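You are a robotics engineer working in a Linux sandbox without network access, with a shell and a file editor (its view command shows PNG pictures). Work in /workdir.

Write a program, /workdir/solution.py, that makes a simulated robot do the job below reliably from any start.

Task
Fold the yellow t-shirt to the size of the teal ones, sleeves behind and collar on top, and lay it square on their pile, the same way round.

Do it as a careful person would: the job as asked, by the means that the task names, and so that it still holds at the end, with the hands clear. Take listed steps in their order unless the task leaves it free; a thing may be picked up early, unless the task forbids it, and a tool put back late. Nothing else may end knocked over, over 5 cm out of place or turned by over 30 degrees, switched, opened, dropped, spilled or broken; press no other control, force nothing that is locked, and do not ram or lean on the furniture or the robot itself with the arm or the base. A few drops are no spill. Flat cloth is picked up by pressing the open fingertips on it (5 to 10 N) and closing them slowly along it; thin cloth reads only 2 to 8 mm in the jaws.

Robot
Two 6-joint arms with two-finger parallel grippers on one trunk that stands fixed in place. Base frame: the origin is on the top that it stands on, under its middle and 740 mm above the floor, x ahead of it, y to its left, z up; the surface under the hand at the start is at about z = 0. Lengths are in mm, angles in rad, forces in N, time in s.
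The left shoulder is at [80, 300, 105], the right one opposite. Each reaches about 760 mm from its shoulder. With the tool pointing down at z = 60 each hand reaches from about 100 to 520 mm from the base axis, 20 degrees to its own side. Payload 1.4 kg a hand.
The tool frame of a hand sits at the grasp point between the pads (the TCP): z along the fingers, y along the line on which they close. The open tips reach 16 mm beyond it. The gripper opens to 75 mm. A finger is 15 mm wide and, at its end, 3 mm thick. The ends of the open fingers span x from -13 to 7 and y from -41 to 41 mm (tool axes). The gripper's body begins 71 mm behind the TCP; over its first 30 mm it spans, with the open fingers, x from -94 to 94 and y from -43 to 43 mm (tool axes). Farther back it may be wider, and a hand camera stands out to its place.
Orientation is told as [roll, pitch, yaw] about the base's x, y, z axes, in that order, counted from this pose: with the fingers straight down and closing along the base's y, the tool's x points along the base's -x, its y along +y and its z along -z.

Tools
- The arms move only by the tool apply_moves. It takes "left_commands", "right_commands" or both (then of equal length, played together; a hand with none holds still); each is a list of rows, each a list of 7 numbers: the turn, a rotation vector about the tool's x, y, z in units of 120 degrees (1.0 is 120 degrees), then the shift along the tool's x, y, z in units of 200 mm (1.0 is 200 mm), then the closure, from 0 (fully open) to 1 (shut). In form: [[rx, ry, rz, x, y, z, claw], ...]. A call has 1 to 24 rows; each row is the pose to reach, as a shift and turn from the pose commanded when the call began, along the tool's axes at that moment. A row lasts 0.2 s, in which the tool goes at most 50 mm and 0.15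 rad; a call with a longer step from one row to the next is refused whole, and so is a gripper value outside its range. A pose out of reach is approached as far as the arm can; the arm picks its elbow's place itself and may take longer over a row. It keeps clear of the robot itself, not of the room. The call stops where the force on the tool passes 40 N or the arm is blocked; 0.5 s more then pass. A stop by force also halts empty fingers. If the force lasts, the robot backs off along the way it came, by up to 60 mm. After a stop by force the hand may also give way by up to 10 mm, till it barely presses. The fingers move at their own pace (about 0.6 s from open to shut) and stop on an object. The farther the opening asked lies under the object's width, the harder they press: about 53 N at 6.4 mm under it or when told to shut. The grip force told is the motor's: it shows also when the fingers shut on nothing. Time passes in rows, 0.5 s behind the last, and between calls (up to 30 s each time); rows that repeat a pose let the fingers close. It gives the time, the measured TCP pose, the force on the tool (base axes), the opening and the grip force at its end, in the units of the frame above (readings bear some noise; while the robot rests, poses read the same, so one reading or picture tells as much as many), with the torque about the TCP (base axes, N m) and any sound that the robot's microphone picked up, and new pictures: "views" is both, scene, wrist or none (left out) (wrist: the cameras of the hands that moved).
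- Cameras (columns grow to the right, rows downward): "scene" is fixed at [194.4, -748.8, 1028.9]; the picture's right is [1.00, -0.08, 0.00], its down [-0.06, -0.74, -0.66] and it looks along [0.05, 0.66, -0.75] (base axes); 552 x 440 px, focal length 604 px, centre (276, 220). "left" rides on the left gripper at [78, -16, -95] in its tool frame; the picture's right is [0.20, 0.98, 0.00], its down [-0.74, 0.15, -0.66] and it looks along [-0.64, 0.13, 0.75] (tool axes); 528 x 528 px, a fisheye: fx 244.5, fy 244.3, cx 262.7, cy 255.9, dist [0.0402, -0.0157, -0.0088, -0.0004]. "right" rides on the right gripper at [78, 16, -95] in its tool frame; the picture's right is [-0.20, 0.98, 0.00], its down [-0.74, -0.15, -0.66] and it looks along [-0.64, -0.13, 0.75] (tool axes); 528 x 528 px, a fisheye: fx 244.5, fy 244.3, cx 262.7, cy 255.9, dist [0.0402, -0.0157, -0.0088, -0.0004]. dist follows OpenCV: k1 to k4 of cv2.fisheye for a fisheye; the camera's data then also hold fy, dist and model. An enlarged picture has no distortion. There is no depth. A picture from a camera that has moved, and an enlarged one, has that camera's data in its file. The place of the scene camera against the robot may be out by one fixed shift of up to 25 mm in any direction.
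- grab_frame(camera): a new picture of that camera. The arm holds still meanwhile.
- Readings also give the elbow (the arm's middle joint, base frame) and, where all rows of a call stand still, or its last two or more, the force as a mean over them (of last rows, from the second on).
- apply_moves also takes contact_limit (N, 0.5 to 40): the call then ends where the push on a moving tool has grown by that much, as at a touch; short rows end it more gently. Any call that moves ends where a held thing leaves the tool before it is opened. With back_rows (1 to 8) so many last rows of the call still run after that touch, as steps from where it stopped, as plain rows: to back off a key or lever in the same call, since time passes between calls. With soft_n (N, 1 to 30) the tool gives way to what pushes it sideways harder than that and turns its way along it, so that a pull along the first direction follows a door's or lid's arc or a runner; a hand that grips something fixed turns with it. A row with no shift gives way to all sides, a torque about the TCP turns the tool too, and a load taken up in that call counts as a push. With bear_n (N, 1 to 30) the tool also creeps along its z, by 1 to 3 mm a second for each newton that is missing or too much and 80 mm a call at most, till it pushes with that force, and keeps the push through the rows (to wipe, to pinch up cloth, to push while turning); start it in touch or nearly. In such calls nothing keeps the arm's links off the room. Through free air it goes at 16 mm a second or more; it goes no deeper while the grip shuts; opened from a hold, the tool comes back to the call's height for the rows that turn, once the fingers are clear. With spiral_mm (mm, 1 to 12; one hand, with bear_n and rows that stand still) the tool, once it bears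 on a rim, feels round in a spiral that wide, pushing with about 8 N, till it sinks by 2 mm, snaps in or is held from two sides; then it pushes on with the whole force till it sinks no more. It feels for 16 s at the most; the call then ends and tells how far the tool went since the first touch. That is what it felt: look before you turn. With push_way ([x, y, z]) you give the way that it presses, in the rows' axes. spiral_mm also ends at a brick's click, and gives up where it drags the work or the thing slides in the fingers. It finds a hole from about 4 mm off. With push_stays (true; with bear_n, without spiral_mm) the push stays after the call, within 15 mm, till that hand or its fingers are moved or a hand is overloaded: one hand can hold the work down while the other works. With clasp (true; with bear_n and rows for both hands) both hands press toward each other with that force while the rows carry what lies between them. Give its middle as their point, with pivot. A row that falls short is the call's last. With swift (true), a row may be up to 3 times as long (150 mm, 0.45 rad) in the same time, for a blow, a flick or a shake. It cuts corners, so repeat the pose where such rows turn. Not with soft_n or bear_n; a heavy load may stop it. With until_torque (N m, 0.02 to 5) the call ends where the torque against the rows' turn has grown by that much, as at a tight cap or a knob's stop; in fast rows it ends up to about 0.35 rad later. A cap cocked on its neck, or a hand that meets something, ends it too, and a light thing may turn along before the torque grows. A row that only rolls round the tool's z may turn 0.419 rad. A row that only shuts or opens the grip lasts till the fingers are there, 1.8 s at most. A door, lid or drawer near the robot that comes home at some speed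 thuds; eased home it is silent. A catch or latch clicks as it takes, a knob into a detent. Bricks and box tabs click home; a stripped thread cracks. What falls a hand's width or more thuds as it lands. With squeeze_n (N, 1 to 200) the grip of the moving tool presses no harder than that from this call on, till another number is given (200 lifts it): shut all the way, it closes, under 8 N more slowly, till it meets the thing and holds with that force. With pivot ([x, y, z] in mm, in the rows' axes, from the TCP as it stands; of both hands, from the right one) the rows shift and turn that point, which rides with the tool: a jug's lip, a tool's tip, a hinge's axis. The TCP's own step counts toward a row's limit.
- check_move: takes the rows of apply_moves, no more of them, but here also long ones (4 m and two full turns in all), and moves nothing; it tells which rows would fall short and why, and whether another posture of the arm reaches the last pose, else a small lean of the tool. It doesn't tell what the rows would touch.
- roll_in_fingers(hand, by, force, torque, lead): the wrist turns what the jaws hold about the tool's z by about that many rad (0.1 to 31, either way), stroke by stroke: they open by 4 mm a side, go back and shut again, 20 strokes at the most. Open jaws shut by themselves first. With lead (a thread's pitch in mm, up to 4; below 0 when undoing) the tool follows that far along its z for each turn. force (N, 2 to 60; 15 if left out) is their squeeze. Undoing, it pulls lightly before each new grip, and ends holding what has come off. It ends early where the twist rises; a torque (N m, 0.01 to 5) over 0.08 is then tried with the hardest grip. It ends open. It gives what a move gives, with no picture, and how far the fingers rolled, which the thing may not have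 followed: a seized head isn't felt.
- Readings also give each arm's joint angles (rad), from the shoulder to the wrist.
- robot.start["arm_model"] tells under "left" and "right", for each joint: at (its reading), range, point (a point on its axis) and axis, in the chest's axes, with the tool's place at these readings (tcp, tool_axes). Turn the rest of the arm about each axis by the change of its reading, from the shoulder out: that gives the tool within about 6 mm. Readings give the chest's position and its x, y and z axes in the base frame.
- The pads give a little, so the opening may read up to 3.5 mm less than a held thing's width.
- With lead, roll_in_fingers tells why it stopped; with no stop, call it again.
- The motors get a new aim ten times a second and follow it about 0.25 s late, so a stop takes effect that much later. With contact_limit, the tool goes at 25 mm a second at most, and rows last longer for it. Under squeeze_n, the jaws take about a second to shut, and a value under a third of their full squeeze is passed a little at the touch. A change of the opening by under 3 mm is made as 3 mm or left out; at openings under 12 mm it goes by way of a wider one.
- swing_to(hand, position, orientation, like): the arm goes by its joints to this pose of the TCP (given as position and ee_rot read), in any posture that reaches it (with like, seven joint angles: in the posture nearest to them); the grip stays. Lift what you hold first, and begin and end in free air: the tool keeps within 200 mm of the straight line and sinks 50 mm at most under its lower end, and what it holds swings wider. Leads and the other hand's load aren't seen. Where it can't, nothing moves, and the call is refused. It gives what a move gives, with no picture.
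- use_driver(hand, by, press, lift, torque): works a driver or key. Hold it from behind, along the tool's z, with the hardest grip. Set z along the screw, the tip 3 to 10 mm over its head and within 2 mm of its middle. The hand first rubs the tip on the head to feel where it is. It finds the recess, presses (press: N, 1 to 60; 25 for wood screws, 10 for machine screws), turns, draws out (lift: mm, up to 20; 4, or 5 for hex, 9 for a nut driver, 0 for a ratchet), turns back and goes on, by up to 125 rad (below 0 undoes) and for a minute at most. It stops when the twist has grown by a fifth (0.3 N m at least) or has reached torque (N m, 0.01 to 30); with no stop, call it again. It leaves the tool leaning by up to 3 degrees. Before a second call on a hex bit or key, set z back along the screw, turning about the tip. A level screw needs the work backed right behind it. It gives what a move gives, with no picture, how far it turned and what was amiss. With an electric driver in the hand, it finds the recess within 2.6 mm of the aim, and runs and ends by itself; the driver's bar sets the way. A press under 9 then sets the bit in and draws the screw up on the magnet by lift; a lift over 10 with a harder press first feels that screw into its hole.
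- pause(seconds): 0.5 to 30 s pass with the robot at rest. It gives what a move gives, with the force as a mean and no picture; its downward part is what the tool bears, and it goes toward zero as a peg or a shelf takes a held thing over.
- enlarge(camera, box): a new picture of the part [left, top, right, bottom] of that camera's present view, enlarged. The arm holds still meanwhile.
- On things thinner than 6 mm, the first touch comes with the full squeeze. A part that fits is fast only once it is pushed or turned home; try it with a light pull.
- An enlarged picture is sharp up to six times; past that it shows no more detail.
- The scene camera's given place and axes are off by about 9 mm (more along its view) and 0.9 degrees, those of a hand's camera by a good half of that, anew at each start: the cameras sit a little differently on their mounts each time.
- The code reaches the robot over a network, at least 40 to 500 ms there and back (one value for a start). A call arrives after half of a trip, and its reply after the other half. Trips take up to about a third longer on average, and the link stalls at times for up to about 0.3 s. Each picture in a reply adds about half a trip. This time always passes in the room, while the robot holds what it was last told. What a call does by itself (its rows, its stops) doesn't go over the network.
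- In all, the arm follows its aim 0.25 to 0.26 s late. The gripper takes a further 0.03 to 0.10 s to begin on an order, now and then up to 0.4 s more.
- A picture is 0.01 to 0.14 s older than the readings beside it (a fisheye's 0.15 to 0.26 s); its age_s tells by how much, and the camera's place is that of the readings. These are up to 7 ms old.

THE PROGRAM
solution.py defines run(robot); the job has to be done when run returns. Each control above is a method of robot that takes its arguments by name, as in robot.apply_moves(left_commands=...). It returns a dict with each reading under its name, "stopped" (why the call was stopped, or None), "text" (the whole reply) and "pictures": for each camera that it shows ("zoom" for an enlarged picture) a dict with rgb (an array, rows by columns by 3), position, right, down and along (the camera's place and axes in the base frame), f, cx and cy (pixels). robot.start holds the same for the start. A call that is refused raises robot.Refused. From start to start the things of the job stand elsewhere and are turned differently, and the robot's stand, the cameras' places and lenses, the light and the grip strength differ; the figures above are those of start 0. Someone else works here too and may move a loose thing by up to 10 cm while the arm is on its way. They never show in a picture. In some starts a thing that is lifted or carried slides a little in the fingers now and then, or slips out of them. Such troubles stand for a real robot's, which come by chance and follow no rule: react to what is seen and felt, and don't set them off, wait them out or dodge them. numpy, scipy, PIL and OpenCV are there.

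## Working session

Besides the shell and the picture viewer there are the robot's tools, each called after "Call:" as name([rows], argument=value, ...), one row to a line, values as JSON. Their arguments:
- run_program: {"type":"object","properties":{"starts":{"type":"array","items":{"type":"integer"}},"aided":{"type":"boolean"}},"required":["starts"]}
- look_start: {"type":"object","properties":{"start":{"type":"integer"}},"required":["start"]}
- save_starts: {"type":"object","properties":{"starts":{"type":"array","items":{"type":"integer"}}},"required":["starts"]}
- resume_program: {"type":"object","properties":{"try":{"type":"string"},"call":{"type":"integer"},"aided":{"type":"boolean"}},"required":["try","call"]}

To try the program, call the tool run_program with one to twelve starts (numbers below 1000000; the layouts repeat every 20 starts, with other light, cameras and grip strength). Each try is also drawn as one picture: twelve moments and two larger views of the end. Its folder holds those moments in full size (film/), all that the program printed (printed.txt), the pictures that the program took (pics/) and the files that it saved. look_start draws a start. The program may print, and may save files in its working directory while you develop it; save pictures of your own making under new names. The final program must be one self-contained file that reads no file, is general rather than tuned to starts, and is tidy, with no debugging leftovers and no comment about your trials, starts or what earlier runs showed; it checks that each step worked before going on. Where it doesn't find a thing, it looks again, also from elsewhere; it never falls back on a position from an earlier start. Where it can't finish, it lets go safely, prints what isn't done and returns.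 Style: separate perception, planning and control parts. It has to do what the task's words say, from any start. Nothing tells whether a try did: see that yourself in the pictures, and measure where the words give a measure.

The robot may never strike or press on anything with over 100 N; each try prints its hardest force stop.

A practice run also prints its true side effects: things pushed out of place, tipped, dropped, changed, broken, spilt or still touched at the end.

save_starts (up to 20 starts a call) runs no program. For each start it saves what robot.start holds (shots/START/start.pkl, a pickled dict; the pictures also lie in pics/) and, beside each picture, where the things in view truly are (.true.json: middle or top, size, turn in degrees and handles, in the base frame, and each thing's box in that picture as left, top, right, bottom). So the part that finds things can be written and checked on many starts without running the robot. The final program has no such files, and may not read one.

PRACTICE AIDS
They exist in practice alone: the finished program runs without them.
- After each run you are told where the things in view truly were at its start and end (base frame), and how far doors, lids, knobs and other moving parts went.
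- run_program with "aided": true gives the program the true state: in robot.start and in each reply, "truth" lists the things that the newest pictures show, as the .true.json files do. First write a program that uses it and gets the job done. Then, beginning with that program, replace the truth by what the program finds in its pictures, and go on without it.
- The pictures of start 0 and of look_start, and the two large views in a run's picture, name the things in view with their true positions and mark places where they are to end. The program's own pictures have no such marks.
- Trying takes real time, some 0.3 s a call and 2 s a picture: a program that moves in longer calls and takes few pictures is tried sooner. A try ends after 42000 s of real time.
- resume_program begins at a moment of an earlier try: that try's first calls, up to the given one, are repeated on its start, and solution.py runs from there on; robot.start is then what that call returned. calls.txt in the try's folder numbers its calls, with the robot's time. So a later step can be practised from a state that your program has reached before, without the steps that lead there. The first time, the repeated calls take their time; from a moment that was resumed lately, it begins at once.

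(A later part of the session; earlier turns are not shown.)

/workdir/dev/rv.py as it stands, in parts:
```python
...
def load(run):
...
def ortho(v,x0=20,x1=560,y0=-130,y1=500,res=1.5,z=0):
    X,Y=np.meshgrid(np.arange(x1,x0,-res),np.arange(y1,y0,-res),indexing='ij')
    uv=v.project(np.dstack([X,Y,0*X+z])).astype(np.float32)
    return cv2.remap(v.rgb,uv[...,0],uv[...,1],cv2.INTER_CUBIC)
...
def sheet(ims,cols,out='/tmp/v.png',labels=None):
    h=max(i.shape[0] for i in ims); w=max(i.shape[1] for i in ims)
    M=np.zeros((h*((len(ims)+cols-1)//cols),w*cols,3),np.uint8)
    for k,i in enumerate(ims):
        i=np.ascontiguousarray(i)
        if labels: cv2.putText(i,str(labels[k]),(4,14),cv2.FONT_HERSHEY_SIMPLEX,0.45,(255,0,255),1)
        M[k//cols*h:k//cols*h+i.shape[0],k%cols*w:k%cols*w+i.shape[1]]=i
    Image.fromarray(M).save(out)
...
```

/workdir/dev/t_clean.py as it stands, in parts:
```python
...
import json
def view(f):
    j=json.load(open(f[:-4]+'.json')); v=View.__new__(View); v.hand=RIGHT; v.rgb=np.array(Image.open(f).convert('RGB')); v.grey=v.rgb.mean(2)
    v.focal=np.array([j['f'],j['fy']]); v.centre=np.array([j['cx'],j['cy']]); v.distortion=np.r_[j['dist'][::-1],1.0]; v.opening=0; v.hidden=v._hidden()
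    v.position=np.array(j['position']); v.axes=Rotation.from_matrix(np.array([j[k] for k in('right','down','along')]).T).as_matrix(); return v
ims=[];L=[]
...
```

View /tmp/v.png

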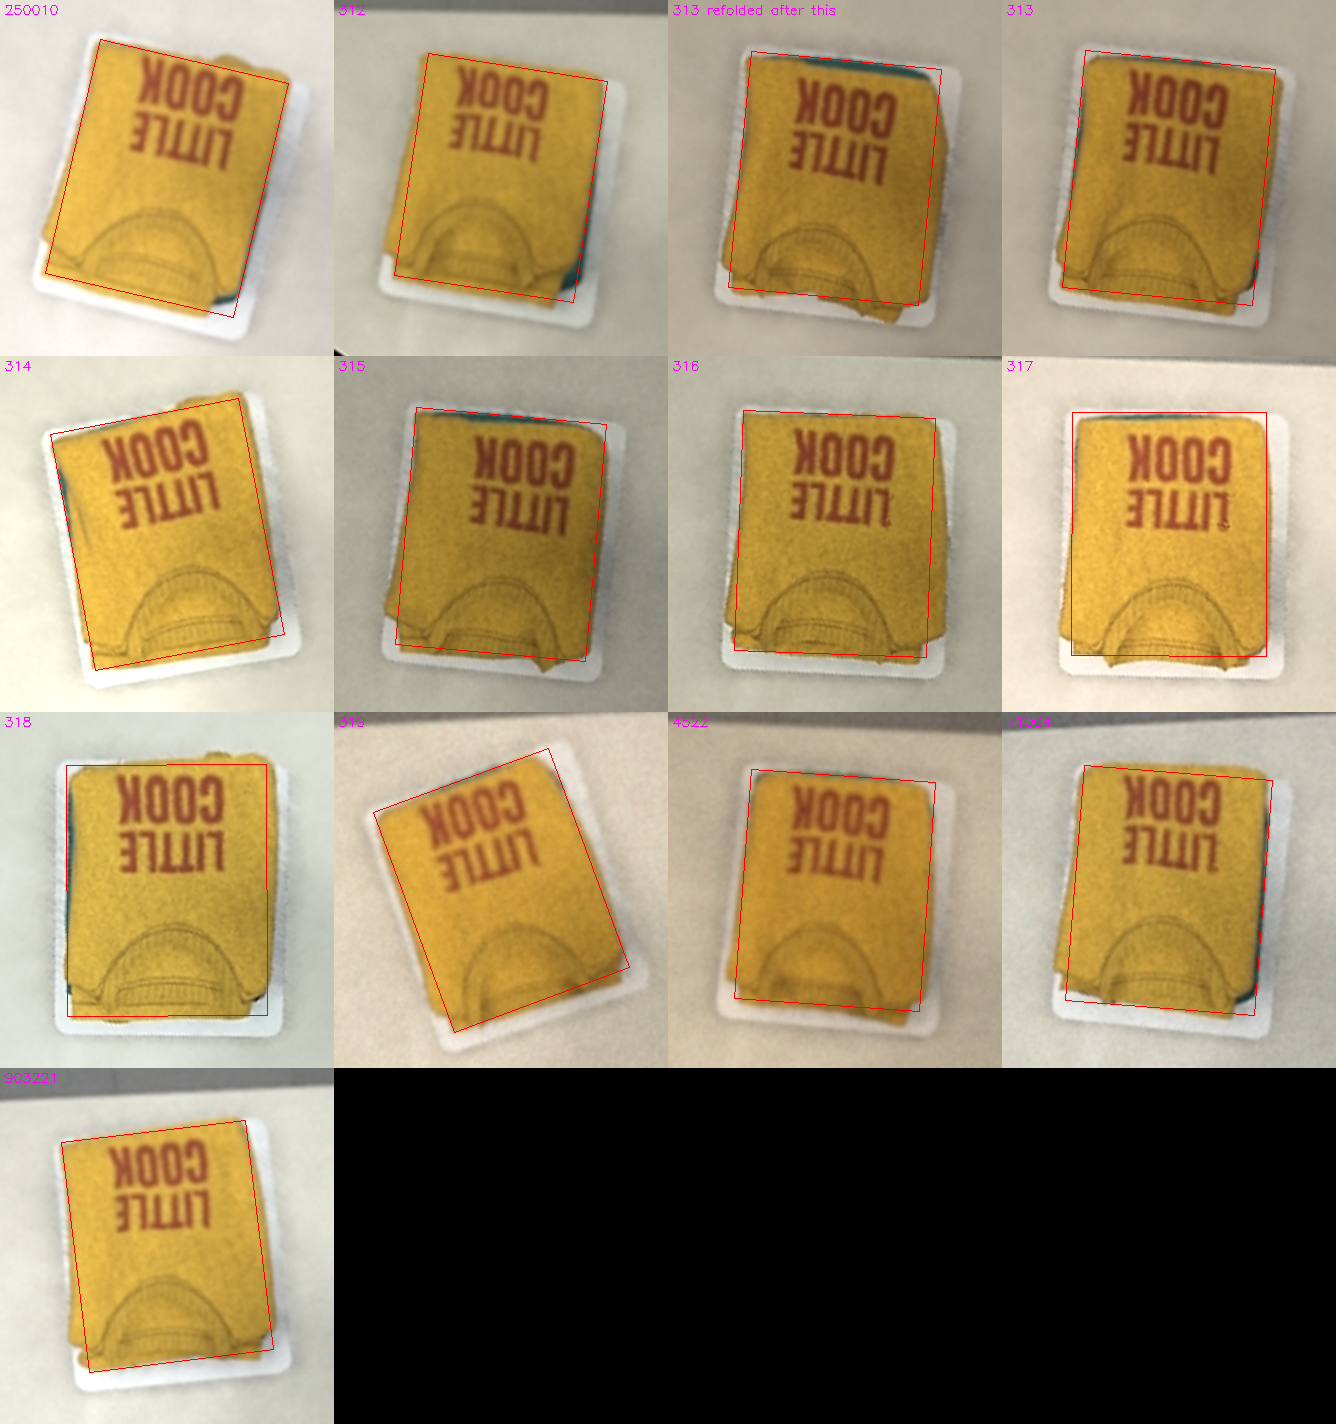

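View /workdir/runs/023_start903221/film.png

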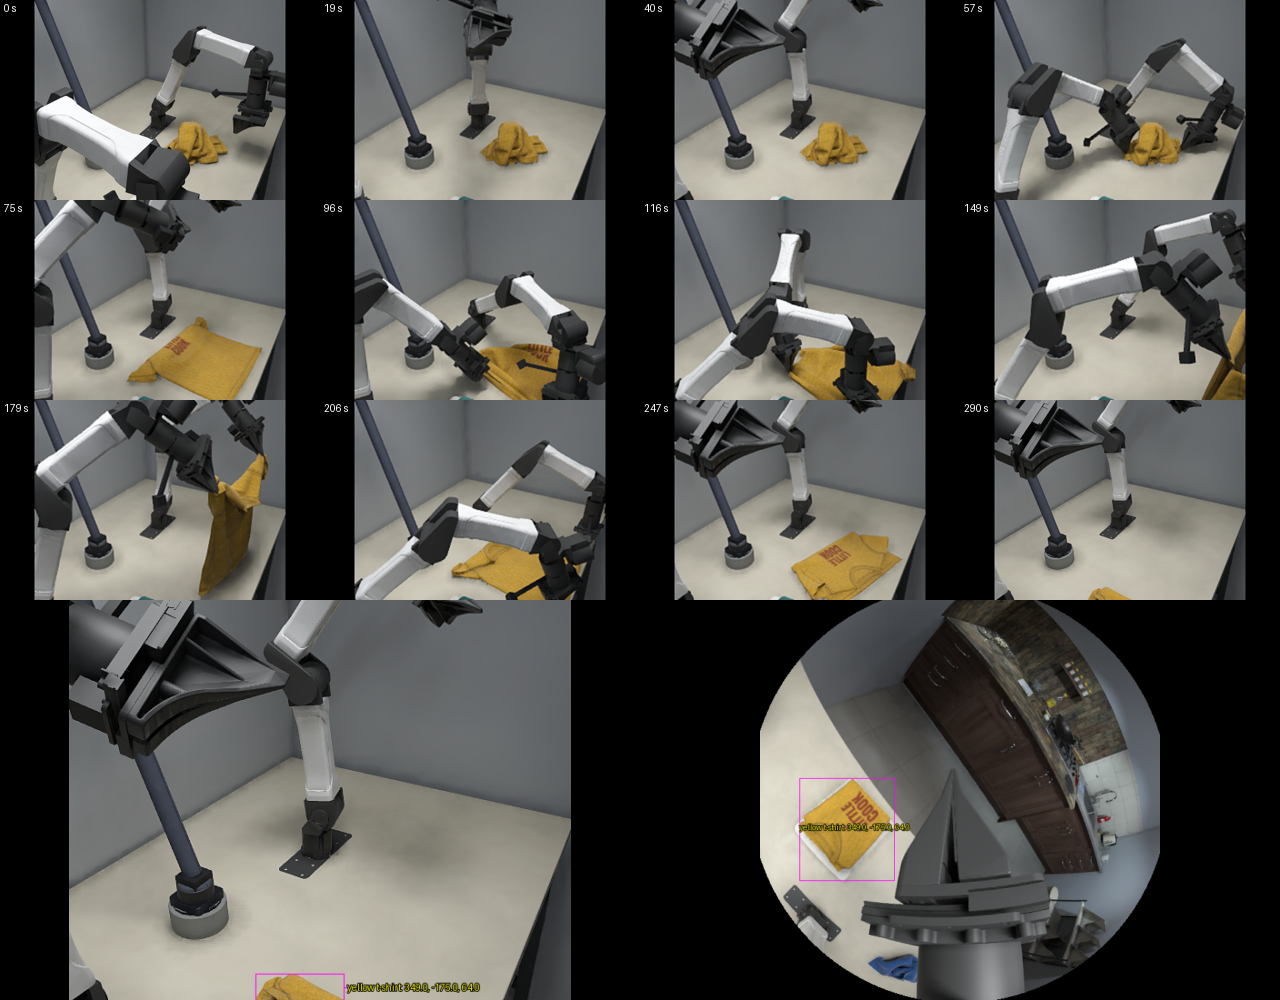

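```bash
cd /workdir/dev; cat > t_ov.py <<'EOF'
# the left camera's overviews of a run without a log
from rv import *
import json
src=open('t_clean.py').read(); exec(src[src.index('def view'):src.index('ims=[]')])
ims=[];L=[]
for r in sys.argv[1:]:
    fs=sorted(glob.glob(f'/workdir/runs/{r}/pics/*_left.png')); ref=view(fs[-1]).position; row=[]
    for f in fs:
        if np.linalg.norm(np.array(json.load(open(f[:-4]+'.json'))['position'])-ref)<25: row.append(f)
    for f in row[-10:]+[None]*(10-len(row[-10:])):
        ims.append(ortho(view(f),40,560,-150,480,2.2) if f else np.zeros((2,2,3),np.uint8)); L.append(r[9:]+' '+os.path.basename(f)[:3] if f else '')
sheet(ims,5,out='/tmp/w.png',labels=L)
EOF
python3 t_ov.py 023_start903221 023_start71004; cat ../runs/02[23]_start*/printed.txt | sort | uniq -c
```

```text
     24 Done.
      1 Folding the shirt again, as it is larger than the pile
      1 Folding the shirt again, as it is not square
      1 Folding the shirt again, as it is smaller than the pile
      1 Folding the shirt again, as its collar is out of place
      3 Looking again, as the shirt has been moved
```

View /tmp/w.png

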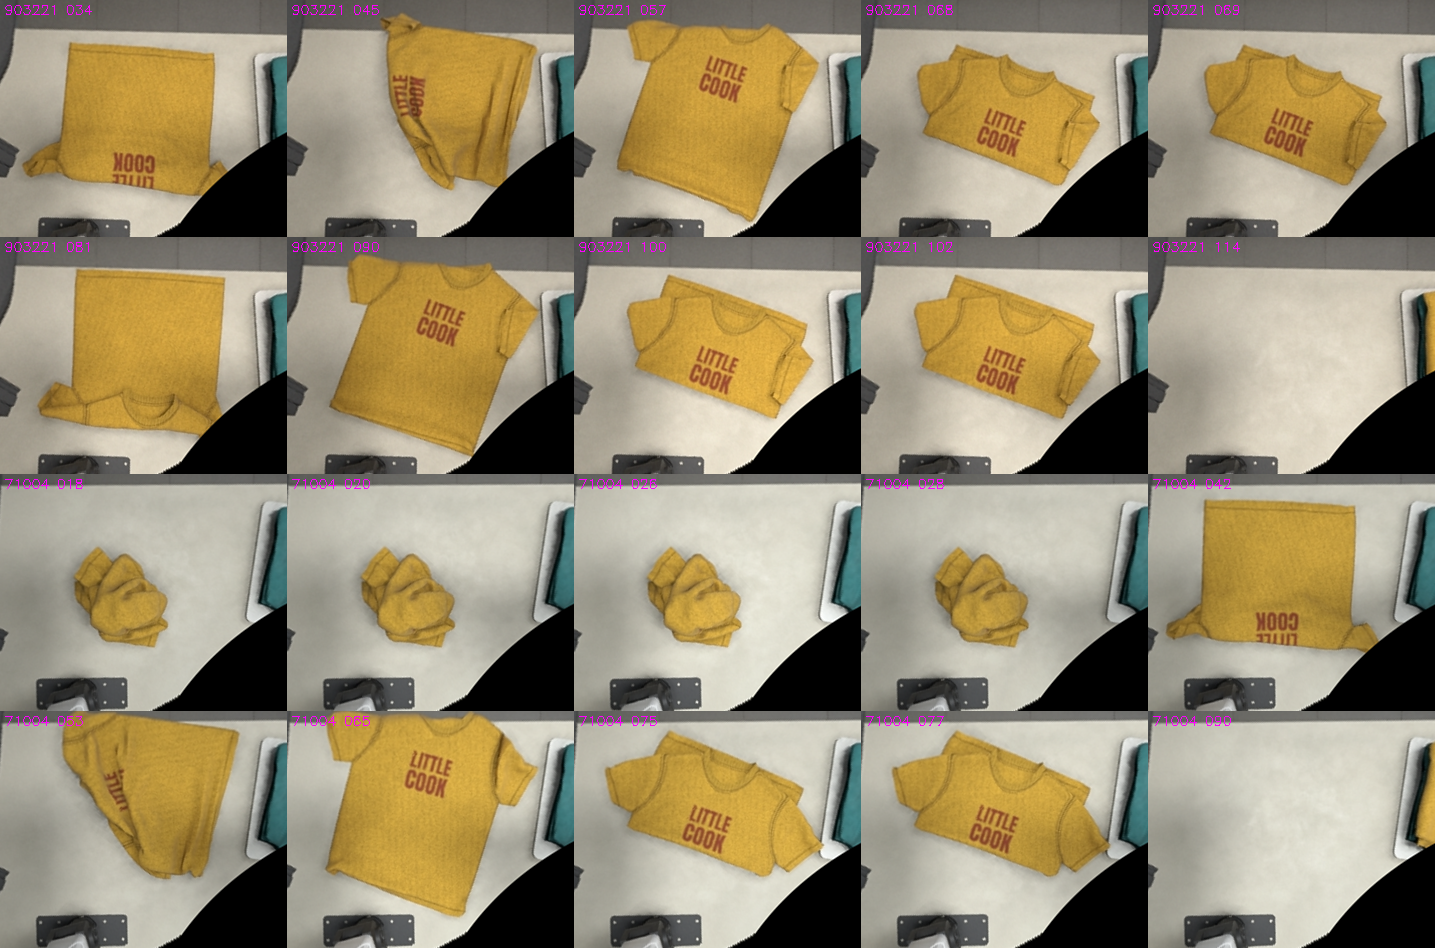

